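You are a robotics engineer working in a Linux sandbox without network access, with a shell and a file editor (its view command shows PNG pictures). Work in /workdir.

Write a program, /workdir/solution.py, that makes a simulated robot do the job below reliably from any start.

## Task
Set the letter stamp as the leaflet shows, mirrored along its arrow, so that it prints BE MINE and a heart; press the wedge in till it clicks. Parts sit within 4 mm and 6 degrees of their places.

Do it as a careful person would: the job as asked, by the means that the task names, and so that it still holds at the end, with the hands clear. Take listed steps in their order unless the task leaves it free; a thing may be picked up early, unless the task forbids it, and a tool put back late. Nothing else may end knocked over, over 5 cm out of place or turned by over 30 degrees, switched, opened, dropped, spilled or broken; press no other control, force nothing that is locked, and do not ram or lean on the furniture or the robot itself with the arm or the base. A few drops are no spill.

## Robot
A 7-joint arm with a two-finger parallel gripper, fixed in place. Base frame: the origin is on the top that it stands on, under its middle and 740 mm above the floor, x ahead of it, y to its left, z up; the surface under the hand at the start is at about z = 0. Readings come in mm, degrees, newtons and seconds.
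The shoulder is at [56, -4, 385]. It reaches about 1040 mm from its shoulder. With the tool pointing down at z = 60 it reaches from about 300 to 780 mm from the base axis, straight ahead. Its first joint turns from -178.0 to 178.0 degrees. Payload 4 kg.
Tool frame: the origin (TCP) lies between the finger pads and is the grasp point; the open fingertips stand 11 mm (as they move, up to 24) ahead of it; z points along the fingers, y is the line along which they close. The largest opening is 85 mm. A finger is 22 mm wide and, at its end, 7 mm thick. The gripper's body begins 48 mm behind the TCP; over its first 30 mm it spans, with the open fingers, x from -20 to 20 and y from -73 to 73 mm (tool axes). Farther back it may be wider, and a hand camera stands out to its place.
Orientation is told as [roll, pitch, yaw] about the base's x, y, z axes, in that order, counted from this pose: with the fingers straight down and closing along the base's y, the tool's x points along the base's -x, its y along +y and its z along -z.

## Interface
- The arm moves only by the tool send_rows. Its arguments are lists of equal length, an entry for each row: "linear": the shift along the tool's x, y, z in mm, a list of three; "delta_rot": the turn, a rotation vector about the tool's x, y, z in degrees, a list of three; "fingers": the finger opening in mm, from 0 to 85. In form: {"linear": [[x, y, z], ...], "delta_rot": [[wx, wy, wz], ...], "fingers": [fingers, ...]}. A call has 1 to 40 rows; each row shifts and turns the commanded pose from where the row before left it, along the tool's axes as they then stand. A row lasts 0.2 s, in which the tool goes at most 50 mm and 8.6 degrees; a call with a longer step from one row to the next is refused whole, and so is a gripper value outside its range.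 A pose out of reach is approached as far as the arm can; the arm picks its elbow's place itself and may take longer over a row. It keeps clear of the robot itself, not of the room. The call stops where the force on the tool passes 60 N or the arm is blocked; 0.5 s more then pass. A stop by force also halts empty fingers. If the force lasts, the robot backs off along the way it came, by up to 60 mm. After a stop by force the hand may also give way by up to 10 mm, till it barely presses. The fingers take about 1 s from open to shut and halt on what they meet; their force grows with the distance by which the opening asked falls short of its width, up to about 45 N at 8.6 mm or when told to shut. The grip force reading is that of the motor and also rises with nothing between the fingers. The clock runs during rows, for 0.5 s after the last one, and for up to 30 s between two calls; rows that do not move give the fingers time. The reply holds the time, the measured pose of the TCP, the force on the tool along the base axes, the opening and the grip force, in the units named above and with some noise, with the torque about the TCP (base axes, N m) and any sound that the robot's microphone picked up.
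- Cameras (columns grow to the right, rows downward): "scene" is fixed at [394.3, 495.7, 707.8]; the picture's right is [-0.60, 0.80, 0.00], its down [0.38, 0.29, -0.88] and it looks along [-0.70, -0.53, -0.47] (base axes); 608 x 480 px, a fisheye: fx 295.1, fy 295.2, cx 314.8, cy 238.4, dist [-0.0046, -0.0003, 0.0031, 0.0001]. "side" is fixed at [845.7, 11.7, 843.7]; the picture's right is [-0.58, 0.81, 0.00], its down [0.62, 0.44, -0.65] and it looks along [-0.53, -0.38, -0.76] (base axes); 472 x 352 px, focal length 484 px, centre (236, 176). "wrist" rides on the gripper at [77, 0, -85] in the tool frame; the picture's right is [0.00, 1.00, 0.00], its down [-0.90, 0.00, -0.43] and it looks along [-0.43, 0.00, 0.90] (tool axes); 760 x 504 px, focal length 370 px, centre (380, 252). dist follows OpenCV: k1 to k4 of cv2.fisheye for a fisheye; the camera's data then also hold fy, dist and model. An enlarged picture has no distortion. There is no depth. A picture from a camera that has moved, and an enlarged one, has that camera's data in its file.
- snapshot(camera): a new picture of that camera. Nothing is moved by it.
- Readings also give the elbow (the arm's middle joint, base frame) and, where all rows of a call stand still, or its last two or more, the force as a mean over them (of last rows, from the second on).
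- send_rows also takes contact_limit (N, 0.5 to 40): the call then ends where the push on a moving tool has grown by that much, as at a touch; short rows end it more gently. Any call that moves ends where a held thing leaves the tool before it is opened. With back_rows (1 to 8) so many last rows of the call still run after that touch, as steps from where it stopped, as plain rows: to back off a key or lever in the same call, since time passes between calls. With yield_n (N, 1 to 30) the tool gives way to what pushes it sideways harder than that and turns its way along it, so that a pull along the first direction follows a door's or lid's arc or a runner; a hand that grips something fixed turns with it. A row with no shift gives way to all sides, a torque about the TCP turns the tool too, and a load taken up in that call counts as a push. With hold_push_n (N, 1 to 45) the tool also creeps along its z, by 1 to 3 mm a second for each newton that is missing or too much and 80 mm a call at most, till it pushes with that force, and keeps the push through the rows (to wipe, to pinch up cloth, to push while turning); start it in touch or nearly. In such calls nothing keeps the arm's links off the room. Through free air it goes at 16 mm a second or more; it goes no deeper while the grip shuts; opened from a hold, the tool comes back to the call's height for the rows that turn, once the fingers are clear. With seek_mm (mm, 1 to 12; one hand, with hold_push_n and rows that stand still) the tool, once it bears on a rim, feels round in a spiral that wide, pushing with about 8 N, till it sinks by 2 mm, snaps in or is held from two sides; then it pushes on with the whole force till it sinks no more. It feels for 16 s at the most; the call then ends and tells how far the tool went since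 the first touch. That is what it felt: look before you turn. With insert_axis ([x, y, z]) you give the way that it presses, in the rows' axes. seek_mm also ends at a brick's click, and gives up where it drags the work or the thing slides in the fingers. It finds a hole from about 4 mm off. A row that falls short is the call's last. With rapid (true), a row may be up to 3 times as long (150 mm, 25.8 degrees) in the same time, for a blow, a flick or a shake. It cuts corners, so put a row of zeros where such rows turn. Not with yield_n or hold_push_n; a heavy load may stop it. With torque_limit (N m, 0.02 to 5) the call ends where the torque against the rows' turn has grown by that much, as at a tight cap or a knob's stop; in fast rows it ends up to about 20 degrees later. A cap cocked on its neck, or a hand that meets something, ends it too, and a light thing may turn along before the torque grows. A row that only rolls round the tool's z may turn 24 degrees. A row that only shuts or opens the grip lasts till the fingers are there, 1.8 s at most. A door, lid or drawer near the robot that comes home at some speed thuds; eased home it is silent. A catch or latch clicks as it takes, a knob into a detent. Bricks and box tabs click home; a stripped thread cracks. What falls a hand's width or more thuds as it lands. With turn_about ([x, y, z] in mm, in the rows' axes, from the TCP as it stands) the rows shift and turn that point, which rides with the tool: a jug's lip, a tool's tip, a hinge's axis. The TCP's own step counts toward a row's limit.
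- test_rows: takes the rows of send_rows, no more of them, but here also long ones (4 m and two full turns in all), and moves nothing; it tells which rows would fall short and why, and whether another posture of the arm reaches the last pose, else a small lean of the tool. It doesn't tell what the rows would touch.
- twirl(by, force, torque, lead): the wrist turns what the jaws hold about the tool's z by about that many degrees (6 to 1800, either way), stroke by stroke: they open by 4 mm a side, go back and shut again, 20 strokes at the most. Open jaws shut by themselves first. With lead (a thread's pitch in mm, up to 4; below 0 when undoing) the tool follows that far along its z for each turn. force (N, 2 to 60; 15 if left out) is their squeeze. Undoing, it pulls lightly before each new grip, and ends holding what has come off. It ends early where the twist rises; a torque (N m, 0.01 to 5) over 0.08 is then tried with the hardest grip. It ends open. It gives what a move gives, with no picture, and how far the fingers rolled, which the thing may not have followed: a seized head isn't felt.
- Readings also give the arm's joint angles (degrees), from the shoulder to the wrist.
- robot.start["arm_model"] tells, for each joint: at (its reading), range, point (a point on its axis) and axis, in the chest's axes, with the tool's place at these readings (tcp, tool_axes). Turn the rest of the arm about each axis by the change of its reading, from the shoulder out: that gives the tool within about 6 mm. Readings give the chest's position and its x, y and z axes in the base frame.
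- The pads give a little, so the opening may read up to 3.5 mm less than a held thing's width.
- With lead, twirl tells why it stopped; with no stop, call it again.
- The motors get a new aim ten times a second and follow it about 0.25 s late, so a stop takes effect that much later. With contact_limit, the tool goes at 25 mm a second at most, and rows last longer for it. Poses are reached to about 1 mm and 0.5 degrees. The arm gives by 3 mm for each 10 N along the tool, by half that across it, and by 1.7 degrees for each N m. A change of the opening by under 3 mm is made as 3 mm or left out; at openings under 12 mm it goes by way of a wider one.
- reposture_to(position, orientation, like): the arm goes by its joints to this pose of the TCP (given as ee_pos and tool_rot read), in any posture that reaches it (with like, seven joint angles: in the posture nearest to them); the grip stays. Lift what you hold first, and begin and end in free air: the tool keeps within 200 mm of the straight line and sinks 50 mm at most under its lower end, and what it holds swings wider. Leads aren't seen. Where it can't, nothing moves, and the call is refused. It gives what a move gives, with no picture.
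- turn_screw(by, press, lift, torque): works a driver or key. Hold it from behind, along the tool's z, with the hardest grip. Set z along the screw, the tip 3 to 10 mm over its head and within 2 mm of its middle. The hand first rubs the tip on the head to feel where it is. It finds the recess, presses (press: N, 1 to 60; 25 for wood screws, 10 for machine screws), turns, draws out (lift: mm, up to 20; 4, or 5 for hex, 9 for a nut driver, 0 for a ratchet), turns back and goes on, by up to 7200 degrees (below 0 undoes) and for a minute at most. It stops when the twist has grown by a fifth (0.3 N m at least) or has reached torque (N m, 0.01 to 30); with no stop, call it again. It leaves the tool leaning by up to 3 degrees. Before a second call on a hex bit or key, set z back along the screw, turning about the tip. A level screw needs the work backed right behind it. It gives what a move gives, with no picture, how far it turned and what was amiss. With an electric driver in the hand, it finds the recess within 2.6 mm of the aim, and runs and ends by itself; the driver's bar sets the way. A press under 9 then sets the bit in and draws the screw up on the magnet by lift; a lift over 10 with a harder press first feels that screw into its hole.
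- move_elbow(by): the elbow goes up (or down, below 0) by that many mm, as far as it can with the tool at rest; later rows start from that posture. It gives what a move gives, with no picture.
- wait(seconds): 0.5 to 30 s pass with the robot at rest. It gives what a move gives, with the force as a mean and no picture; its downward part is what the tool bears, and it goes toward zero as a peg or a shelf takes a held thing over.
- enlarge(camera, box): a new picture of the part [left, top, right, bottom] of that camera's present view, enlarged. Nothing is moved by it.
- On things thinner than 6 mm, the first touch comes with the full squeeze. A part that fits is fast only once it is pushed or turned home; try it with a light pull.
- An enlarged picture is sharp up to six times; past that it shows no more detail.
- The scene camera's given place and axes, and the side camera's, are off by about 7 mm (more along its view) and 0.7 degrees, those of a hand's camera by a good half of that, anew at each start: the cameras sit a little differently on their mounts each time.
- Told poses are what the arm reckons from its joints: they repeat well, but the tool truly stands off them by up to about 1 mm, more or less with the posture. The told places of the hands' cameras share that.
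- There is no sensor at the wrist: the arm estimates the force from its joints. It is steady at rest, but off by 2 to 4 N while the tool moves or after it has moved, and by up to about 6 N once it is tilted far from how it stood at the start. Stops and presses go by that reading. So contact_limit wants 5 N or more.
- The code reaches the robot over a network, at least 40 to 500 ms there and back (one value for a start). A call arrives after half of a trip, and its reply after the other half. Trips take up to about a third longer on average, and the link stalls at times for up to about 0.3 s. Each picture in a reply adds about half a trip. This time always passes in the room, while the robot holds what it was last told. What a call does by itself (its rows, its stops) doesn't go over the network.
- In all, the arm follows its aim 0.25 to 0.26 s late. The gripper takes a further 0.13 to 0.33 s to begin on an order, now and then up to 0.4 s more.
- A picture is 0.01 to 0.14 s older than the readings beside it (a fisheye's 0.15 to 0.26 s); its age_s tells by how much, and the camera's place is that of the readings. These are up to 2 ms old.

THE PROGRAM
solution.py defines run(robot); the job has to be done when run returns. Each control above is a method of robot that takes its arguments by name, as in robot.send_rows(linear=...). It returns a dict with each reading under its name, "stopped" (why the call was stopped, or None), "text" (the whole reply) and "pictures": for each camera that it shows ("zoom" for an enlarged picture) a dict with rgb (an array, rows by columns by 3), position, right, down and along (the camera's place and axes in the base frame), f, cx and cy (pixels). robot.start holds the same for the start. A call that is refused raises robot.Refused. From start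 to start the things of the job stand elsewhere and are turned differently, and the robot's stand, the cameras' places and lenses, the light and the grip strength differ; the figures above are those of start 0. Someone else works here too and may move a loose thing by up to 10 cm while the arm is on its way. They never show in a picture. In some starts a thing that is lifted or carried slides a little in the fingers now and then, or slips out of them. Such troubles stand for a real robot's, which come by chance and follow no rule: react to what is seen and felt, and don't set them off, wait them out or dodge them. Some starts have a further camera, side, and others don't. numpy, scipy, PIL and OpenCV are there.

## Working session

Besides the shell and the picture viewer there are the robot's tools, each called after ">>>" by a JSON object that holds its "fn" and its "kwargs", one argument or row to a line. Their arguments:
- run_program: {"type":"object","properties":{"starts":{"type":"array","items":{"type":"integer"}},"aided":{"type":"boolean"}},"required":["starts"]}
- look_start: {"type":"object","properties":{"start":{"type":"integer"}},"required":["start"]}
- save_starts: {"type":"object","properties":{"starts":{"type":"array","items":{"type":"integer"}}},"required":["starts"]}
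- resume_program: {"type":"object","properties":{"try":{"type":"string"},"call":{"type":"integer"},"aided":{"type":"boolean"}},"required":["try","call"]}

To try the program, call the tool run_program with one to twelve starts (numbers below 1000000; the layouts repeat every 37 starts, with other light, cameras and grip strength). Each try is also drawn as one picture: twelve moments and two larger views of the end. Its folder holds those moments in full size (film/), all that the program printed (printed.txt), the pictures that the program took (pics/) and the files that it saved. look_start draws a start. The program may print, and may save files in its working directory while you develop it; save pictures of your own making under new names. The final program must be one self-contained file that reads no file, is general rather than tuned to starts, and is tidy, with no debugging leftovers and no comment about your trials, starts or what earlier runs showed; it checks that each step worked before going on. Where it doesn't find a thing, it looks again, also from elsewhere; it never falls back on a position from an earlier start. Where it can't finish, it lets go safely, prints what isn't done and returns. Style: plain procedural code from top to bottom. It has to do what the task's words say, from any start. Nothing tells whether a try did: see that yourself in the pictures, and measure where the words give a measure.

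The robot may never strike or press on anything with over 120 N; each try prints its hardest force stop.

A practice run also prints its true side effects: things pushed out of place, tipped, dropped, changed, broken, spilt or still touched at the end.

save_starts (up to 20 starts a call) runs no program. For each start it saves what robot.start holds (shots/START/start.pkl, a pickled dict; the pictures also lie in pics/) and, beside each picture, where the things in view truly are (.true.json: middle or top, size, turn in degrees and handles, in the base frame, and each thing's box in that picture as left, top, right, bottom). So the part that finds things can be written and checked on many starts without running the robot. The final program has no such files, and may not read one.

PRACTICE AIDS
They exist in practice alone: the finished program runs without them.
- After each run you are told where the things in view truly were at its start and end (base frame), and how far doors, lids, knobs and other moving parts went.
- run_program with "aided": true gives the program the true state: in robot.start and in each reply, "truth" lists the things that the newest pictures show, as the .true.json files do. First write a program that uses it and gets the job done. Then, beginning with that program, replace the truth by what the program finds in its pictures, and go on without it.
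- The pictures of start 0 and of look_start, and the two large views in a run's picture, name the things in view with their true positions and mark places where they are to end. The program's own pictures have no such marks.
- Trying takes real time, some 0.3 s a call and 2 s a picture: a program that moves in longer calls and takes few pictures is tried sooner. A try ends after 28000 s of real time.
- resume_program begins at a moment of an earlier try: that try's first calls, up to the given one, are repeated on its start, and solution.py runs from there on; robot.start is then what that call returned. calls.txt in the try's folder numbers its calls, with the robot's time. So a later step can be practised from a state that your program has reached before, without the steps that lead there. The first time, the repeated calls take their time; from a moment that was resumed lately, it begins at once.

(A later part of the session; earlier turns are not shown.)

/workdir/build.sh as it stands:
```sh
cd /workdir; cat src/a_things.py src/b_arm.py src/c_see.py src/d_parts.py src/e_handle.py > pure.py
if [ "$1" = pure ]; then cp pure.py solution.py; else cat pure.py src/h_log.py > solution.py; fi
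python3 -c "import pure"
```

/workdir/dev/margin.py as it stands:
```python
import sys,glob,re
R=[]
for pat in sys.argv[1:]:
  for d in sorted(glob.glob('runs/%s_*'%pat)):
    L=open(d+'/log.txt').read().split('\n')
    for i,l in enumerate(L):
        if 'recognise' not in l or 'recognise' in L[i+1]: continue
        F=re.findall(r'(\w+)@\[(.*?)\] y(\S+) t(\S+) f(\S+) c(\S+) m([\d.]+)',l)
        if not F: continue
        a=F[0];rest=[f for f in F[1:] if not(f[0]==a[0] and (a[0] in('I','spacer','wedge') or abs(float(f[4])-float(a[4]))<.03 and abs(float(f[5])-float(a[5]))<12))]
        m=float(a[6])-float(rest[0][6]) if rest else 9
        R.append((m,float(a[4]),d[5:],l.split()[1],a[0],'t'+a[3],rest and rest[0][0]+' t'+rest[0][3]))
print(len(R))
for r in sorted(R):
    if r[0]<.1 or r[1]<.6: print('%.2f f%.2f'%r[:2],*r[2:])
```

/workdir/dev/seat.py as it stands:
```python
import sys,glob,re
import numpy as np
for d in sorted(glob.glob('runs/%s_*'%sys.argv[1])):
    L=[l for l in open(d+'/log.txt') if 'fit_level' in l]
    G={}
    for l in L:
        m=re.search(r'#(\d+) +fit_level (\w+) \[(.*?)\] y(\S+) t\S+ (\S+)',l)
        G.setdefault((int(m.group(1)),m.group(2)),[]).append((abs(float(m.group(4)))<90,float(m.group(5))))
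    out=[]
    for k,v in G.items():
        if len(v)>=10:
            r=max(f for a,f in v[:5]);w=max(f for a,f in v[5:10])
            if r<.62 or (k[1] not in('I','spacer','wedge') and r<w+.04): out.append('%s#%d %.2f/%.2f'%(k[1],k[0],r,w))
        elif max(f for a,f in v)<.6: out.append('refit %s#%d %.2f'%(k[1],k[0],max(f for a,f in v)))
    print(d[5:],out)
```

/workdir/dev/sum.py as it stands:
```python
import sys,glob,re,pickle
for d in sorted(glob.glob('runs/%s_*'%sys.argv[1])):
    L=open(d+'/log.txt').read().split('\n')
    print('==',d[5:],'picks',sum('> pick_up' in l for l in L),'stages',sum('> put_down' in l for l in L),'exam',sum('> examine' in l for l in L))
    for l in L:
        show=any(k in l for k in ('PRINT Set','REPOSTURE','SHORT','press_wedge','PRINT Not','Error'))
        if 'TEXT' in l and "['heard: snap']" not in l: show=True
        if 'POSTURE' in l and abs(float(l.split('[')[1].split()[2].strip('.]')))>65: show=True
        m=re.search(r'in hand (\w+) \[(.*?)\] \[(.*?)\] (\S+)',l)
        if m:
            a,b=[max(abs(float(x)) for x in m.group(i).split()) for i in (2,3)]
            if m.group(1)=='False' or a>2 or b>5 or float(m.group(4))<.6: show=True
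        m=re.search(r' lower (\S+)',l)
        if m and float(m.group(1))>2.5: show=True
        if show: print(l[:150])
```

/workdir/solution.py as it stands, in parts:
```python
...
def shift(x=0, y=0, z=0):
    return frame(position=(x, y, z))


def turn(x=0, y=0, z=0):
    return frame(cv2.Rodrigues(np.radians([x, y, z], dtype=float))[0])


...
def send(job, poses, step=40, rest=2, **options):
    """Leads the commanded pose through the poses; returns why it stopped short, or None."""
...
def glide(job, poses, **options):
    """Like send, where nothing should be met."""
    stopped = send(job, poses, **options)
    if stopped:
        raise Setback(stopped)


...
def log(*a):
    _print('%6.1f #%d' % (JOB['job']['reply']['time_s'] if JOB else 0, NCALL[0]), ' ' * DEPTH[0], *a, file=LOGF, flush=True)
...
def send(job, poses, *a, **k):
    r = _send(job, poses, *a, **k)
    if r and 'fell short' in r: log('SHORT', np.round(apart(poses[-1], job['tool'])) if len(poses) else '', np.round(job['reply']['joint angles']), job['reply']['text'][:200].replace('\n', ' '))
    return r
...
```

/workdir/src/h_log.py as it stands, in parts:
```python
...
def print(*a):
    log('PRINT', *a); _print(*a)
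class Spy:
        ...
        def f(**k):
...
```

>>> {"fn": "run_program", "kwargs": {
  "starts": [12,13,14,18,19,24,25,26],
  "aided": true
}}

```text
start 12: the program ran to its end; ended at 883 s after 626 calls; force stops 0; side effects: none; picture: runs/025_start12/film.png
truly, at the start (base frame, mm): letter b block middle [775.0, 161.0, 20.0], turned 14.0 degrees; letter e block middle [328.0, -181.0, 20.0], turned 150.0 degrees; dark spacer block middle [230.0, -174.0, 14.0], turned 129.0 degrees; letter m block middle [424.0, -166.0, 20.0], turned -127.0 degrees; letter i block middle [400.0, 64.0, 20.0], turned 37.0 degrees; letter n block middle [614.0, 319.0, 20.0], turned 172.0 degrees; letter e block middle [556.0, -83.0, 20.0], turned 90.0 degrees; heart block middle [441.0, 95.0, 20.0], turned -117.0 degrees; yellow wedge middle [424.0, 160.0, 14.0], turned 174.0 degrees
truly, at the end (base frame, mm): letter b block middle [437.0, -24.0, 26.0], turned -135.0 degrees; letter e block middle [519.0, 60.0, 26.0], turned -135.0 degrees; dark spacer block middle [461.0, 2.0, 24.0], turned -135.0 degrees; letter m block middle [477.0, 18.0, 26.0], turned -135.0 degrees; letter i block middle [492.0, 33.0, 26.0], turned 45.0 degrees; letter n block middle [504.0, 45.0, 26.0], turned -135.0 degrees; letter e block middle [450.0, -10.0, 26.0], turned -135.0 degrees; heart block middle [536.0, 76.0, 26.0], turned -135.0 degrees; yellow wedge middle [551.0, 91.0, 25.0], turned -135.0 degrees; stamp holder middle [492.0, 32.0, 17.0], turned -135.0 degrees; green project board middle [494.0, 34.0, 4.0], turned -135.0 degrees; letter o block middle [681.0, 80.0, 20.0], turned -145.0 degrees; letter stamp leaflet middle [688.0, -138.0, 133.0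], turned -135.0 degrees; letter l block middle [253.0, -72.0, 20.0], turned -123.0 degrees
Setback: the fingers did not get hold of the E
The stamp is set, and its wedge has clicked home.
row 9 cpu 33

start 13: the program ran to its end; ended at 695 s after 532 calls; force stops 0; side effects: none; picture: runs/025_start13/film.png
truly, at the start (base frame, mm): letter b block middle [554.0, 283.0, 20.0], turned 146.0 degrees; letter e block middle [487.0, 201.0, 20.0], turned 68.0 degrees; dark spacer block middle [413.0, 45.0, 18.0], turned 14.0 degrees; letter m block middle [690.0, 63.0, 20.0], turned 138.0 degrees; letter i block middle [415.0, 125.0, 20.0], turned -67.0 degrees; letter n block middle [541.0, 213.0, 20.0], turned 28.0 degrees; letter e block middle [758.0, 102.0, 20.0], turned 162.0 degrees; heart block middle [451.0, 97.0, 20.0], turned -172.0 degrees; yellow wedge middle [659.0, 419.0, 6.0], turned -13.0 degrees; stamp holder middle [598.0, 139.0, 17.0], turned -135.0 degrees; green project board middle [600.0, 140.0, 4.0], turned -135.0 degrees; letter o block middle [787.0, 186.0, 20.0], turned -145.0 degrees; letter l block middle [359.0, 34.0, 20.0], turned -123.0 degrees; letter stamp leaflet middle [796.0, -53.0, 133.0], turned -135.0 degrees
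truly, at the end (base frame, mm): letter b block middle [542.0, 83.0, 26.0], turned -135.0 degrees; letter e block middle [626.0, 166.0, 26.0], turned -135.0 degrees; dark spacer block middle [568.0, 107.0, 24.0], turned 45.0 degrees; letter m block middle [584.0, 123.0, 26.0], turned -135.0 degrees; letter i block middle [599.0, 138.0, 26.0], turned 45.0 degrees; letter n block middle [611.0, 151.0, 26.0], turned -135.0 degrees; letter e block middle [556.0, 97.0, 26.0], turned -135.0 degrees; heart block middle [642.0, 182.0, 26.0], turned -135.0 degrees; yellow wedge middle [657.0, 197.0, 25.0], turned 45.0 degrees; stamp holder middle [598.0, 138.0, 17.0], turned -135.0 degrees; green project board middle [600.0, 140.0, 4.0], turned -135.0 degrees; letter o block middle [787.0, 186.0, 20.0], turned -145.0 degrees; letter l block middle [359.0, 34.0, 20.0], turned -123.0 degrees; letter stamp leaflet middle [796.0, -53.0, 133.0], turned -135.0 degrees
Setback: the fingers did not get hold of the spacer
The stamp is set, and its wedge has clicked home.
row 9 cpu 28

start 14: the program ran to its end; ended at 693 s after 534 calls; force stops 0; side effects: none; picture: runs/025_start14/film.png
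truly, at the start (base frame, mm): letter b block middle [681.0, 389.0, 20.0], turned -133.0 degrees; letter e block middle [547.0, 177.0, 20.0], turned 88.0 degrees; dark spacer block middle [389.0, -89.0, 18.0], turned -73.0 degrees; letter m block middle [549.0, -24.0, 20.0], turned 160.0 degrees; letter i block middle [403.0, 154.0, 12.0], turned -51.0 degrees; letter n block middle [590.0, 317.0, 20.0], turned -23.0 degrees; letter e block middle [713.0, 63.0, 20.0], turned -54.0 degrees; heart block middle [451.0, 105.0, 20.0], turned -8.0 degrees; yellow wedge middle [713.0, 419.0, 14.0], turned 16.0 degrees; stamp holder middle [598.0, 139.0, 17.0], turned -135.0 degrees; green project board middle [600.0, 140.0, 4.0], turned -135.0 degrees; letter l block middle [359.0, 34.0, 20.0], turned -123.0 degrees; letter o block middle [787.0, 186.0, 20.0], turned -145.0 degrees; letter stamp leaflet middle [781.0, -53.0, 133.0], turned -135.0 degrees
truly, at the end (base frame, mm): letter b block middle [543.0, 83.0, 26.0], turned -135.0 degrees; letter e block middle [556.0, 96.0, 26.0], turned -135.0 degrees; dark spacer block middle [567.0, 108.0, 24.0], turned 45.0 degrees; letter m block middle [583.0, 124.0, 26.0], turned -135.0 degrees; letter i block middle [598.0, 138.0, 26.0], turned 45.0 degrees; letter n block middle [611.0, 151.0, 26.0], turned -135.0 degrees; letter e block middle [625.0, 166.0, 26.0], turned -135.0 degrees; heart block middle [642.0, 182.0, 26.0], turned -135.0 degrees; yellow wedge middle [657.0, 197.0, 25.0], turned -135.0 degrees; stamp holder middle [598.0, 138.0, 17.0], turned -135.0 degrees; green project board middle [600.0, 140.0, 4.0], turned -135.0 degrees; letter o block middle [787.0, 186.0, 20.0], turned -145.0 degrees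; letter l block middle [359.0, 34.0, 20.0], turned -123.0 degrees; letter stamp leaflet middle [781.0, -53.0, 133.0], turned -135.0 degrees
The stamp is set, and its wedge has clicked home.
row 9 cpu 32

start 18: the program ran to its end; ended at 1018 s after 612 calls; force stops 0; side effects: none; picture: runs/025_start18/film.png
truly, at the start (base frame, mm): letter b block middle [793.0, 360.0, 20.0], turned -55.0 degrees; letter e block middle [304.0, 25.0, 20.0], turned -81.0 degrees; dark spacer block middle [487.0, -124.0, 10.0], turned 126.0 degrees; letter m block middle [571.0, 71.0, 20.0], turned 1.0 degrees; letter i block middle [605.0, 377.0, 20.0], turned 147.0 degrees; letter n block middle [817.0, 266.0, 20.0], turned -61.0 degrees; letter e block middle [624.0, 124.0, 20.0], turned -97.0 degrees; heart block middle [366.0, -28.0, 20.0], turned -124.0 degrees; yellow wedge middle [503.0, 310.0, 14.0], turned 71.0 degrees
truly, at the end (base frame, mm): letter b block middle [507.0, 118.0, 26.0], turned -135.0 degrees; letter e block middle [590.0, 201.0, 26.0], turned -135.0 degrees; dark spacer block middle [532.0, 143.0, 24.0], turned -135.0 degrees; letter m block middle [548.0, 159.0, 26.0], turned -135.0 degrees; letter i block middle [563.0, 174.0, 26.0], turned -135.0 degrees; letter n block middle [575.0, 186.0, 26.0], turned -135.0 degrees; letter e block middle [521.0, 132.0, 26.0], turned -135.0 degrees; heart block middle [606.0, 218.0, 26.0], turned -135.0 degrees; yellow wedge middle [622.0, 233.0, 25.0], turned 45.0 degrees; stamp holder middle [563.0, 174.0, 17.0], turned -135.0 degrees; green project board middle [564.0, 175.0, 4.0], turned -135.0 degrees; letter stamp leaflet middle [746.0, -17.0, 133.0], turned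 -133.0 degrees; letter o block middle [752.0, 221.0, 20.0], turned -145.0 degrees; letter l block middle [324.0, 69.0, 20.0], turned -123.0 degrees
The stamp is set, and its wedge has clicked home.
row 9 cpu 32

start 19: the program ran to its end; ended at 1096 s after 809 calls; force stops 0; side effects: none; picture: runs/025_start19/film.png
truly, at the start (base frame, mm): letter b block middle [396.0, -37.0, 20.0], turned 117.0 degrees; letter e block middle [491.0, -214.0, 20.0], turned 140.0 degrees; dark spacer block middle [543.0, -290.0, 16.0], turned 127.0 degrees; letter m block middle [694.0, -46.0, 20.0], turned -166.0 degrees; letter i block middle [296.0, 187.0, 20.0], turned -32.0 degrees; letter n block middle [410.0, 260.0, 17.0], turned -57.0 degrees; letter e block middle [363.0, 60.0, 20.0], turned -176.0 degrees; heart block middle [757.0, -209.0, 20.0], turned -171.0 degrees; yellow wedge middle [435.0, -197.0, 6.0], turned 34.0 degrees; stamp holder middle [498.0, -38.0, 17.0], turned -45.0 degrees; green project board middle [496.0, -37.0, 4.0], turned -45.0 degrees; letter l block middle [602.0, -277.0, 20.0], turned -33.0 degrees; letter o block middle [450.0, 151.0, 20.0], turned -55.0 degrees
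truly, at the end (base frame, mm): letter b block middle [554.0, -94.0, 26.0], turned -45.0 degrees; letter e block middle [471.0, -11.0, 26.0], turned -45.0 degrees; dark spacer block middle [529.0, -69.0, 24.0], turned 135.0 degrees; letter m block middle [513.0, -53.0, 26.0], turned -45.0 degrees; letter i block middle [498.0, -38.0, 26.0], turned 135.0 degrees; letter n block middle [486.0, -26.0, 26.0], turned -45.0 degrees; letter e block middle [540.0, -81.0, 26.0], turned -45.0 degrees; heart block middle [454.0, 6.0, 26.0], turned -45.0 degrees; yellow wedge middle [439.0, 21.0, 25.0], turned 135.0 degrees; stamp holder middle [498.0, -38.0, 17.0], turned -45.0 degrees; green project board middle [497.0, -37.0, 4.0], turned -45.0 degrees; letter o block middle [451.0, 151.0, 20.0], turned -55.0 degrees; letter l block middle [603.0, -277.0, 20.0], turned -33.0 degrees; letter stamp leaflet middle [682.0, 149.0, 133.0], turned -45.0 degrees
Setback: the spacer has slid in the fingers
Setback: the M slipped out of the fingers
The stamp is set, and its wedge has clicked home.
row 9 cpu 38

start 24: the program ran to its end; ended at 1184 s after 799 calls; force stops 0; side effects: none; picture: runs/025_start24/film.png
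truly, at the start (base frame, mm): letter b block middle [771.0, 198.0, 20.0], turned 132.0 degrees; letter e block middle [363.0, -195.0, 20.0], turned -153.0 degrees; dark spacer block middle [291.0, 58.0, 10.0], turned 161.0 degrees; letter m block middle [571.0, 8.0, 20.0], turned 23.0 degrees; letter i block middle [460.0, 192.0, 20.0], turned 41.0 degrees; letter n block middle [690.0, 206.0, 20.0], turned 82.0 degrees; letter e block middle [589.0, -56.0, 20.0], turned 101.0 degrees; heart block middle [408.0, 44.0, 20.0], turned 109.0 degrees; yellow wedge middle [494.0, 126.0, 14.0], turned 101.0 degrees
truly, at the end (base frame, mm): letter b block middle [436.0, -23.0, 26.0], turned -135.0 degrees; letter e block middle [450.0, -10.0, 26.0], turned -135.0 degrees; dark spacer block middle [461.0, 2.0, 24.0], turned -135.0 degrees; letter m block middle [478.0, 17.0, 26.0], turned -135.0 degrees; letter i block middle [493.0, 32.0, 26.0], turned 45.0 degrees; letter n block middle [505.0, 45.0, 26.0], turned -135.0 degrees; letter e block middle [519.0, 60.0, 26.0], turned -135.0 degrees; heart block middle [536.0, 76.0, 26.0], turned -135.0 degrees; yellow wedge middle [551.0, 91.0, 25.0], turned 45.0 degrees; stamp holder middle [492.0, 32.0, 17.0], turned -135.0 degrees; green project board middle [494.0, 34.0, 4.0], turned -135.0 degrees; letter o block middle [681.0, 80.0, 20.0], turned -145.0 degrees; letter stamp leaflet middle [686.0, -146.0, 133.0], turned -136.0 degrees; letter l block middle [253.0, -72.0, 20.0], turned -123.0 degrees
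Setback: the E slipped out of the fingers
Setback: the E slipped out of the fingers
The stamp is set, and its wedge has clicked home.
row 9 cpu 40

start 25: the program ran to its end; ended at 892 s after 689 calls; force stops 0; side effects: none; picture: runs/025_start25/film.png
truly, at the start (base frame, mm): letter b block middle [773.0, 117.0, 20.0], turned 159.0 degrees; letter e block middle [331.0, -160.0, 20.0], turned 59.0 degrees; dark spacer block middle [301.0, -5.0, 18.0], turned -35.0 degrees; letter m block middle [543.0, -67.0, 20.0], turned 55.0 degrees; letter i block middle [504.0, 228.0, 20.0], turned -19.0 degrees; letter n block middle [669.0, 348.0, 12.0], turned 15.0 degrees; letter e block middle [585.0, -6.0, 20.0], turned -69.0 degrees; heart block middle [292.0, -195.0, 20.0], turned -135.0 degrees; yellow wedge middle [749.0, 215.0, 14.0], turned 79.0 degrees; stamp holder middle [492.0, 32.0, 17.0], turned -135.0 degrees; letter o block middle [681.0, 80.0, 20.0], turned -145.0 degrees; green project board middle [494.0, 34.0, 4.0], turned -135.0 degrees
truly, at the end (base frame, mm): letter b block middle [436.0, -23.0, 26.0], turned -135.0 degrees; letter e block middle [520.0, 60.0, 26.0], turned -135.0 degrees; dark spacer block middle [461.0, 2.0, 24.0], turned 45.0 degrees; letter m block middle [477.0, 18.0, 26.0], turned -135.0 degrees; letter i block middle [492.0, 32.0, 26.0], turned 45.0 degrees; letter n block middle [505.0, 45.0, 26.0], turned -135.0 degrees; letter e block middle [450.0, -9.0, 26.0], turned -135.0 degrees; heart block middle [536.0, 76.0, 26.0], turned -135.0 degrees; yellow wedge middle [551.0, 91.0, 25.0], turned 45.0 degrees; stamp holder middle [492.0, 32.0, 17.0], turned -135.0 degrees; green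 project board middle [494.0, 34.0, 4.0], turned -135.0 degrees; letter o block middle [681.0, 80.0, 20.0], turned -145.0 degrees; letter stamp leaflet middle [643.0, -187.0, 133.0], turned -133.0 degrees; letter l block middle [253.0, -72.0, 20.0], turned -123.0 degrees
The stamp is set, and its wedge has clicked home.
row 9 cpu 39

start 26: the program ran to its end; ended at 1018 s after 761 calls; force stops 0; side effects: none; picture: runs/025_start26/film.png
truly, at the start (base frame, mm): letter b block middle [627.0, 457.0, 12.0], turned 123.0 degrees; letter e block middle [475.0, -153.0, 9.0], turned -60.0 degrees; dark spacer block middle [472.0, 175.0, 18.0], turned -127.0 degrees; letter m block middle [530.0, 35.0, 20.0], turned -150.0 degrees; letter i block middle [404.0, 71.0, 20.0], turned -100.0 degrees; letter n block middle [504.0, 268.0, 20.0], turned 30.0 degrees; letter e block middle [658.0, 284.0, 20.0], turned -129.0 degrees; heart block middle [361.0, -170.0, 16.0], turned 94.0 degrees; yellow wedge middle [724.0, 277.0, 14.0], turned -170.0 degrees; letter stamp leaflet middle [760.0, -2.0, 133.0], turned -134.0 degrees; letter l block middle [288.0, 34.0, 20.0], turned -123.0 degrees
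truly, at the end (base frame, mm): letter b block middle [472.0, 83.0, 26.0], turned -135.0 degrees; letter e block middle [555.0, 166.0, 26.0], turned -135.0 degrees; dark spacer block middle [497.0, 108.0, 24.0], turned -135.0 degrees; letter m block middle [513.0, 124.0, 26.0], turned -135.0 degrees; letter i block middle [528.0, 139.0, 26.0], turned 45.0 degrees; letter n block middle [540.0, 151.0, 26.0], turned -135.0 degrees; letter e block middle [486.0, 96.0, 26.0], turned -135.0 degrees; heart block middle [571.0, 183.0, 26.0], turned -135.0 degrees; yellow wedge middle [587.0, 198.0, 25.0], turned -135.0 degrees; stamp holder middle [528.0, 139.0, 17.0], turned -135.0 degrees; green project board middle [529.0, 140.0, 4.0], turned -135.0 degrees; letter o block middle [716.0, 186.0, 20.0], turned -145.0 degrees; letter stamp leaflet middle [760.0, -2.0, 133.0], turned -134.0 degrees; letter l block middle [289.0, 34.0, 20.0], turned -123.0 degrees
The stamp is set, and its wedge has clicked home.
row 9 cpu 45
```

```bash
cd /workdir; cp pure.py dev/good_v1.py; python3 dev/sum.py 025 | grep -v -E "PRINT Setback: the \w+ slipped|lower [2-5]\.|^==" | cut -c1-120;  python3 dev/seat.py 025 | grep -v "\[\]"; python3 dev/margin.py 025; grep -B8 "did not get hold" runs/025_start1[23]/log.txt | grep -E "fit_level|lower|strange" | cut -c1-120
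```

```text
 565.4 #394  PRINT Setback: the fingers did not get hold of the E
 272.5 #211  PRINT Setback: the fingers did not get hold of the spacer
 489.1 #378   in hand True [-0.1  0.  -2.1] [-0.1 -2.4  0.1] 0.74 30.0
 327.7 #238   in hand True [-0.3  0.  -3.1] [ 0.1 -2.  -0.1] 0.70 30.0
 327.7 #238  PRINT Setback: the spacer has slid in the fingers
1085.4 #730   in hand True [ 2.2 -0.   0.8] [ 0.  4. -0.] 0.74 20.1
025_start18 ['N#608 0.63/0.60']
025_start19 ['N#703 0.76/0.74']
126
0.02 f0.00 025_start24 #105 wedge t89.8 I t120.0
0.04 f0.73 025_start25 #422 N t88.6 N t89.1
0.04 f0.78 025_start26 #152 B t1.2 B t1.3
0.12 f0.20 025_start26 #138 L t143.0 E t91.0
runs/025_start12/log.txt- 544.0 #379   fit_level N [-18.1  -0.3  26. ] y-179.6 t0.0 0.69
runs/025_start12/log.txt- 544.0 #379   fit_level N [-15.7  -0.3  26. ] y179.5 t0.0 0.34
runs/025_start12/log.txt- 544.0 #379   fit_level N [-22.9  -0.3  26. ] y-179.7 t0.0 0.32
runs/025_start12/log.txt- 552.4 #385   fit_level E [267.3  35.2  20. ] y-75.4 t0.0 0.82
runs/025_start12/log.txt- 552.4 #386   strange_spots []
runs/025_start12/log.txt- 560.2 #390   lower 0.4 [-0.4, 1.7, 1.1] None
runs/025_start13/log.txt- 254.8 #197   fit_level E [58.5  0.1 26. ] y179.6 t0.0 0.56
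runs/025_start13/log.txt- 254.8 #197   fit_level E [60.6  0.1 26. ] y179.7 t0.0 0.44
runs/025_start13/log.txt- 254.8 #197   fit_level E [56.3  0.1 26. ] y179.7 t0.0 0.45
runs/025_start13/log.txt- 260.2 #202   fit_level spacer [197.6 -65.3  18. ] y-31.2 t180.0 0.78
runs/025_start13/log.txt- 260.2 #203   strange_spots []
runs/025_start13/log.txt- 267.5 #207   lower 0.8 [-0.5, 0.2, 0.6] None
```

```bash
cd /workdir && grep -h -B2 -A2 "#105 " runs/025_start24/log.txt | cut -c1-150 | head -6; grep -h "#152 .*recognise" runs/025_start26/log.txt | cut -c1-230; grep -h -A5 "did not get hold" runs/025_start1[23]/log.txt | grep -E "look_round|recognise" | cut -c1-90; grep -h -A4 "PRINT Setback: the fingers did not" runs/025_start1[23]/log.txt | grep strange; grep -h "recognise \[N@" runs/02[0-5]*/log.txt | python3 -c "
import sys,re
M=[]
for l in sys.stdin:
    F=re.findall(r'(\w+)@\[(.*?)\] y(\S+) t(\S+) f(\S+) c(\S+) m([\d.]+)',l)
    if float(F[0][3])>40: continue
    r=[f for f in F[1:] if abs((float(f[2])-float(F[0][2])+180)%360-180)>90]
    if r: M.append(round(float(F[0][6])-float(r[0][6]),2))
print(sorted(M))"
```

```text
 145.6 #92    recognise [L@[243.5 -95.2  19.9] y12.0 t1.0 f0.83 c1042 m2.40 | I@[245.4 -94.7  20. ] y12.0 t2.9 f0.60 c852 m1.87 | I@[245.4 -94.7  20. 
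 145.6 #92   > examine  [ 319.7 -142.1   15. ]
 171.9 #105    recognise [wedge@[ 341.6 -154.6    6.7] y4.3 t89.8 f0.00 c6 m0.10 | I@[ 344.8 -154.4    6.3] y-37.4 t120.0 f0.00 c5 m0.08 | wedge@[ 336
 171.9 #105   > examine  [ 279.6 -180.    15. ]
 175.8 #108   > examine  [ 147.7 -137.8   15. ]
 180.3 #111   > examine  [ 123.7 -153.7   15. ]
 202.7 #152    recognise [B@[-295.1 -155.5   12.4] y-101.9 t1.2 f0.78 c1321 m2.36 | B@[-295.1 -154.9   12.4] y-101.7 t1.3 f0.75 c1308 m2.32 | B@[-295.1 -155.4   12.4] y78.3 t1.6 f0.54 c1146 m1.91]
 570.0 #397  > look_round  [267.3  35.2  20. ]
 593.0 #413    recognise [E@[285.2 -63.2  19.9] y-49.0 t0.2 f0.80 c1247 m2.26 | E@[285.2 -
 276.8 #214  > look_round  [197.6 -65.3  18. ]
 289.9 #225    recognise [spacer@[240.2 -33.4  18.2] y-36.1 t1.8 f0.87 c357 m2.28 | spacer
 576.9 #403   strange_spots [[285.1 -66.9  15. ]]
 282.7 #219   strange_spots [[242.  -33.6  15. ]]
[0.11, 0.11, 0.11, 0.12, 0.12, 0.12, 0.12, 0.12, 0.12, 0.12, 0.12, 0.13, 0.13, 0.13, 0.13, 0.14, 0.14, 0.14, 0.14, 0.14, 0.14, 0.14, 0.14, 0.14, 0.14, 0.14, 0.14, 0.14, 0.14, 0.15, 0.15, 0.15, 0.15, 0.15, 0.15, 0.15, 0.15, 0.15, 0.15, 0.15, 0.15, 0.15, 0.16, 0.16, 0.16, 0.18, 0.29]
```

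```bash
cd /workdir && cat > src/h_stress.py <<'EOF'

_th = track_holder; SRNG = np.random.default_rng(); DROPS = [0]
def track_holder(job):
    if job['held'] and DROPS[0] < 5 and SRNG.random() < (0.6 if job['held']['kind'] in ('spacer', 'wedge') else 0.3):
        DROPS[0] += 1
        off = SRNG.normal(size=3) * (12, 6, 0) * SRNG.choice([0.3, 1, 1.5]); off[2] = SRNG.uniform(-8, 10)
        glide(job, [shift(*job['holder'][:3, :3] @ off) @ job['aim'] @ turn(0, SRNG.normal() * 5, SRNG.normal() * 12)])
        log('PRINT Setback: TEST DROP', job['held']['kind'], off)
        job['robot'].send_rows(linear=[[0, 0, 0]] * 2, delta_rot=[[0, 0, 0]] * 2, fingers=[job['held']['width'] + 10] * 2)
        send(job, [], rest=6)
    return _th(job)
EOF
sh build.sh; cat src/h_stress.py >> solution.py
```

```text
(no output)
```

>>> {"fn": "run_program", "kwargs": {
  "starts": [15,17,33,30],
  "aided": true
}}

```text
start 15: the program ran to its end; ended at 1896 s after 1205 calls; force stops 0; side effects: none; picture: runs/026_start15/film.png
truly, at the start (base frame, mm): letter b block middle [707.0, 181.0, 20.0], turned -146.0 degrees; letter e block middle [339.0, -182.0, 20.0], turned 45.0 degrees; dark spacer block middle [292.0, -209.0, 18.0], turned -135.0 degrees; letter m block middle [627.0, 15.0, 20.0], turned 100.0 degrees; letter i block middle [503.0, 144.0, 20.0], turned -56.0 degrees; letter n block middle [561.0, 230.0, 20.0], turned -159.0 degrees; letter e block middle [383.0, -48.0, 20.0], turned -178.0 degrees; heart block middle [324.0, 35.0, 20.0], turned 46.0 degrees; yellow wedge middle [639.0, 363.0, 6.0], turned -169.0 degrees; stamp holder middle [492.0, 32.0, 17.0], turned -135.0 degrees; green project board middle [494.0, 34.0,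 4.0], turned -135.0 degrees
truly, at the end (base frame, mm): letter b block middle [437.0, -24.0, 26.0], turned -135.0 degrees; letter e block middle [520.0, 59.0, 26.0], turned -135.0 degrees; dark spacer block middle [462.0, 1.0, 24.0], turned -135.0 degrees; letter m block middle [477.0, 17.0, 26.0], turned -135.0 degrees; letter i block middle [492.0, 32.0, 26.0], turned 45.0 degrees; letter n block middle [504.0, 45.0, 26.0], turned -135.0 degrees; letter e block middle [450.0, -10.0, 26.0], turned -135.0 degrees; heart block middle [536.0, 76.0, 26.0], turned -135.0 degrees; yellow wedge middle [551.0, 91.0, 25.0], turned -136.0 degrees; stamp holder middle [492.0, 32.0, 17.0], turned -135.0 degrees; green project board middle [494.0, 34.0, 4.0], turned -135.0 degrees; letter o block middle [681.0, 80.0, 20.0], turned -145.0 degrees; letter stamp leaflet middle [676.0, -165.0, 133.0], turned -137.0 degrees; letter l block middle [253.0, -72.0, 20.0], turned -123.0 degrees
Setback: the B slipped out of the fingers
Setback: the E slipped out of the fingers
Setback: the heart slipped out of the fingers
Setback: there is no clear way for the hand
Setback: the heart slipped out of the fingers
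Setback: the heart slipped out of the fingers
The stamp is set, and its wedge has clicked home.
row 9 cpu 90

start 17: the program ran to its end; ended at 1270 s after 981 calls; force stops 0; side effects: none; picture: runs/026_start17/film.png
truly, at the start (base frame, mm): letter b block middle [517.0, 306.0, 20.0], turned -59.0 degrees; letter e block middle [315.0, 102.0, 20.0], turned 143.0 degrees; dark spacer block middle [309.0, 15.0, 18.0], turned -161.0 degrees; letter m block middle [419.0, -74.0, 20.0], turned -18.0 degrees; letter i block middle [453.0, 207.0, 20.0], turned -9.0 degrees; letter n block middle [358.0, 130.0, 20.0], turned 6.0 degrees; letter e block middle [489.0, -11.0, 20.0], turned -74.0 degrees; heart block middle [289.0, -175.0, 20.0], turned -132.0 degrees; yellow wedge middle [533.0, 257.0, 14.0], turned -158.0 degrees; stamp holder middle [457.0, 68.0, 17.0], turned -135.0 degrees; green project board middle [458.0, 69.0, 4.0], turned -135.0 degrees; letter o block middle [646.0, 115.0, 20.0], turned -145.0 degrees
truly, at the end (base frame, mm): letter b block middle [401.0, 12.0, 26.0], turned -135.0 degrees; letter e block middle [484.0, 95.0, 26.0], turned -135.0 degrees; dark spacer block middle [426.0, 37.0, 24.0], turned -135.0 degrees; letter m block middle [442.0, 53.0, 26.0], turned -135.0 degrees; letter i block middle [457.0, 68.0, 26.0], turned 45.0 degrees; letter n block middle [470.0, 80.0, 26.0], turned -135.0 degrees; letter e block middle [415.0, 26.0, 26.0], turned -135.0 degrees; heart block middle [501.0, 112.0, 26.0], turned -135.0 degrees; yellow wedge middle [516.0, 127.0, 25.0], turned -136.0 degrees; stamp holder middle [457.0, 68.0, 17.0], turned -135.0 degrees; green project board middle [458.0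, 69.0, 4.0], turned -135.0 degrees; letter o block middle [646.0, 115.0, 20.0], turned -145.0 degrees; letter l block middle [218.0, -37.0, 20.0], turned -123.0 degrees; letter stamp leaflet middle [627.0, -141.0, 133.0], turned -135.0 degrees
Setback: the B slipped out of the fingers
Setback: the N slipped out of the fingers
Setback: the wedge slipped out of the fingers
The stamp is set, and its wedge has clicked home.
row 9 cpu 52

start 33: the program ran to its end; ended at 1515 s after 933 calls; force stops 0; side effects: none; picture: runs/026_start33/film.png
truly, at the start (base frame, mm): letter b block middle [289.0, 195.0, 20.0], turned 20.0 degrees; letter e block middle [552.0, -228.0, 20.0], turned 161.0 degrees; dark spacer block middle [619.0, -317.0, 18.0], turned 114.0 degrees; letter m block middle [674.0, -152.0, 20.0], turned 9.0 degrees; letter i block middle [471.0, -232.0, 12.0], turned -170.0 degrees; letter n block middle [404.0, -35.0, 20.0], turned 115.0 degrees; letter e block middle [342.0, 82.0, 20.0], turned 49.0 degrees; heart block middle [722.0, -204.0, 20.0], turned 37.0 degrees; yellow wedge middle [273.0, 152.0, 14.0], turned -48.0 degrees; letter l block middle [602.0, -277.0, 20.0], turned -33.0 degrees; stamp holder middle [498.0, -38.0, 17.0], turned -45.0 degrees; green project board middle [496.0, -37.0, 4.0], turned -45.0 degrees
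truly, at the end (base frame, mm): letter b block middle [554.0, -94.0, 26.0], turned -45.0 degrees; letter e block middle [471.0, -11.0, 26.0], turned -45.0 degrees; dark spacer block middle [529.0, -69.0, 24.0], turned 135.0 degrees; letter m block middle [513.0, -53.0, 26.0], turned -45.0 degrees; letter i block middle [498.0, -38.0, 26.0], turned -45.0 degrees; letter n block middle [485.0, -26.0, 26.0], turned -45.0 degrees; letter e block middle [540.0, -80.0, 26.0], turned -45.0 degrees; heart block middle [454.0, 5.0, 26.0], turned -45.0 degrees; yellow wedge middle [439.0, 21.0, 25.0], turned -45.0 degrees; stamp holder middle [498.0, -38.0, 17.0], turned -45.0 degrees; green project board middle [496.0, -37.0, 4.0], turned -45.0 degrees; letter o block middle [451.0, 151.0, 20.0], turned -55.0 degrees; letter l block middle [603.0, -277.0, 20.0], turned -33.0 degrees; letter stamp leaflet middle [649.0, 189.0, 133.0], turned -46.0 degrees
Setback: the spacer slipped out of the fingers
Setback: the fingers did not get hold of the spacer
Setback: the fingers did not get hold of the spacer
Setback: the heart slipped out of the fingers
Setback: there is no clear way for the hand
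The stamp is set, and its wedge has clicked home.
row 9 cpu 110

start 30: the program ran to its end; ended at 899 s after 706 calls; force stops 0; side effects: none; picture: runs/026_start30/film.png
truly, at the start (base frame, mm): letter b block middle [357.0, 583.0, 20.0], turned -11.0 degrees; letter e block middle [305.0, 88.0, 20.0], turned -153.0 degrees; dark spacer block middle [234.0, 231.0, 18.0], turned -105.0 degrees; letter m block middle [394.0, 219.0, 20.0], turned -108.0 degrees; letter i block middle [252.0, 353.0, 20.0], turned 126.0 degrees; letter n block middle [164.0, 620.0, 12.0], turned 144.0 degrees; letter e block middle [457.0, 355.0, 20.0], turned 50.0 degrees; heart block middle [379.0, 36.0, 20.0], turned -164.0 degrees; yellow wedge middle [209.0, 397.0, 14.0], turned -41.0 degrees; letter stamp leaflet middle [588.0, 323.0, 133.0], turned -90.0 degrees; stamp holder middle [325.0, 321.0, 17.0], turned -90.0 degrees; green project board middle [325.0, 323.0, 4.0], turned -90.0 degrees; letter o block middle [425.0, 488.0, 20.0], turned -100.0 degrees; letter l block middle [230.0, 78.0, 20.0], turned -78.0 degrees
truly, at the end (base frame, mm): letter b block middle [325.0, 242.0, 26.0], turned -90.0 degrees; letter e block middle [325.0, 360.0, 26.0], turned -90.0 degrees; dark spacer block middle [325.0, 278.0, 24.0], turned -90.0 degrees; letter m block middle [325.0, 300.0, 26.0], turned -90.0 degrees; letter i block middle [325.0, 321.0, 26.0], turned 90.0 degrees; letter n block middle [325.0, 339.0, 26.0], turned -90.0 degrees; letter e block middle [325.0, 262.0, 26.0], turned -90.0 degrees; heart block middle [325.0, 384.0, 26.0], turned -90.0 degrees; yellow wedge middle [325.0, 404.0, 25.0], turned 90.0 degrees; stamp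 holder middle [325.0, 321.0, 17.0], turned -90.0 degrees; green project board middle [325.0, 323.0, 4.0], turned -90.0 degrees; letter o block middle [425.0, 488.0, 20.0], turned -100.0 degrees; letter stamp leaflet middle [588.0, 323.0, 133.0], turned -90.0 degrees; letter l block middle [230.0, 78.0, 20.0], turned -78.0 degrees
Setback: the M slipped out of the fingers
Setback: there is no clear way for the hand
Setback: there is no clear way for the hand
The stamp is set, and its wedge has clicked home.
row 9 cpu 42
```

```bash
cd /workdir; ls; ls runs 2>/dev/null | tail; wc -l src/*.py; python3 dev/sum.py 026
```

```text
build.sh
cal.pkl
dev
mont.py
pics
pure.py
rel.pkl
runs
shots
solution.py
src
start0
t1.py
t2.py
t3.py
t4.py
t5.py
tab.py
025_start14
025_start18
025_start19
025_start24
025_start25
025_start26
026_start15
026_start17
026_start30
026_start33
  219 src/a_things.py
  276 src/b_arm.py
  386 src/c_see.py
  297 src/d_parts.py
  570 src/e_handle.py
   42 src/h_collect.py
   93 src/h_log.py
   11 src/h_stress.py
 1894 total
== 026_start15 picks 26 stages 12 exam 28
 252.6 #165   PRINT Setback: TEST DROP B [28.6  0.5 -1.2]
 256.8 #167  PRINT Setback: the B slipped out of the fingers
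 332.3 #207   in hand True [0.4 2.8 0.2] [ 2.8 -0.2  0.5] 0.75 24.8
 471.9 #294   lower 3.0 [1.7, 1.7, 4.6] None
 503.1 #315   PRINT Setback: TEST DROP E [ 5.4 -0.1  4.7]
 507.7 #317  PRINT Setback: the E slipped out of the fingers
 845.0 #548   in hand True [-0.2  0.2 -1.2] [ 0.1 -1.3 -0.1] 0.19 30.0
 854.6 #553   lower 2.6 [3.0, 0.8, 0.8] None
 906.3 #584   PRINT Setback: TEST DROP heart [3.3 0.5 1.9]
 910.3 #586  PRINT Setback: the heart slipped out of the fingers
 991.6 #632   in hand True [-0.5  2.4 -0. ] [-0.3 -1.6  1.1] 0.94 31.2
1065.0 #682  PRINT Setback: there is no clear way for the hand
1071.2 #685  REPOSTURE [  7.  52.   7.  52.  -3. 108.   5.] [  5.  17.   0. 110.  -0.  34.   0.]
1159.1 #733   PRINT Setback: TEST DROP heart [-1.7  2.8  7.2]
1163.1 #735  PRINT Setback: the heart slipped out of the fingers
1405.0 #884   PRINT Setback: TEST DROP heart [11.8  2.4 -0.6]
1409.1 #886  PRINT Setback: the heart slipped out of the fingers
== 026_start17 picks 21 stages 8 exam 28
 263.4 #186   PRINT Setback: TEST DROP B [ 8.6 -1.   9.2]
 267.2 #188  PRINT Setback: the B slipped out of the fingers
 673.7 #502   PRINT Setback: TEST DROP N [-10.2 -10.7   4.8]
 677.2 #504  PRINT Setback: the N slipped out of the fingers
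 856.5 #650   lower 3.8 [1.4, 2.2, 7.1] None
 928.2 #709   in hand True [0.1 0.2 3. ] [ 0.1 -2.1 -0.1] 0.77 29.9
1099.2 #849   PRINT Setback: TEST DROP wedge [-13.  -10.4  -2.6]
1102.9 #851  PRINT Setback: the wedge slipped out of the fingers
1247.1 #958   TEXT ['heard: pop'] pop
== 026_start30 picks 14 stages 6 exam 19
 285.0 #215   lower 2.8 [-1.1, 2.6, 4.5] None
 355.0 #273   PRINT Setback: TEST DROP M [-11.4  -3.4  -4.3]
 358.5 #275  PRINT Setback: the M slipped out of the fingers
 478.4 #367  PRINT Setback: there is no clear way for the hand
 484.1 #370  REPOSTURE [ 47.  52.  -9.  51.   6. 108.  -3.] [ 51.  17.   0. 110.   0.  34.   0.]
 488.5 #370  PRINT Setback: there is no clear way for the hand
 491.7 #373  REPOSTURE [ 51.  17.   0. 109.   0.  34.   0.] [ 51.  17.   0. 109.   0.  34.   0.]
 762.2 #587   lower 3.2 [-3.3, 3.7, 5.5] None
== 026_start33 picks 19 stages 6 exam 27
 392.6 #256   PRINT Setback: TEST DROP spacer [-11.8  -1.9   0. ]
 396.6 #258  PRINT Setback: the spacer slipped out of the fingers
 454.2 #286  PRINT Setback: the fingers did not get hold of the spacer
 522.3 #321  PRINT Setback: the fingers did not get hold of the spacer
 651.4 #380   in hand True [0.  0.2 0.5] [18.4  1.  15.1] 0.95 14.0
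 962.7 #584   PRINT Setback: TEST DROP heart [ 9.4 -0.6  4.9]
 966.9 #586  PRINT Setback: the heart slipped out of the fingers
1257.8 #763   in hand True [-0.1  0.5  3.7] [0. 9. 0.] 0.88 28.1
1331.4 #810   lower 2.6 [-1.0, 0.9, 0.1] stopped in row 3: the force on the tool changed by as much as was asked; the commanded pose now lies on the r
1381.2 #849  PRINT Setback: there is no clear way for the hand
1388.7 #852  REPOSTURE [24. 29. 24. 92. 10. 61. 88.] [ -4.  17.   1. 110.  -1.  33.   1.]
```

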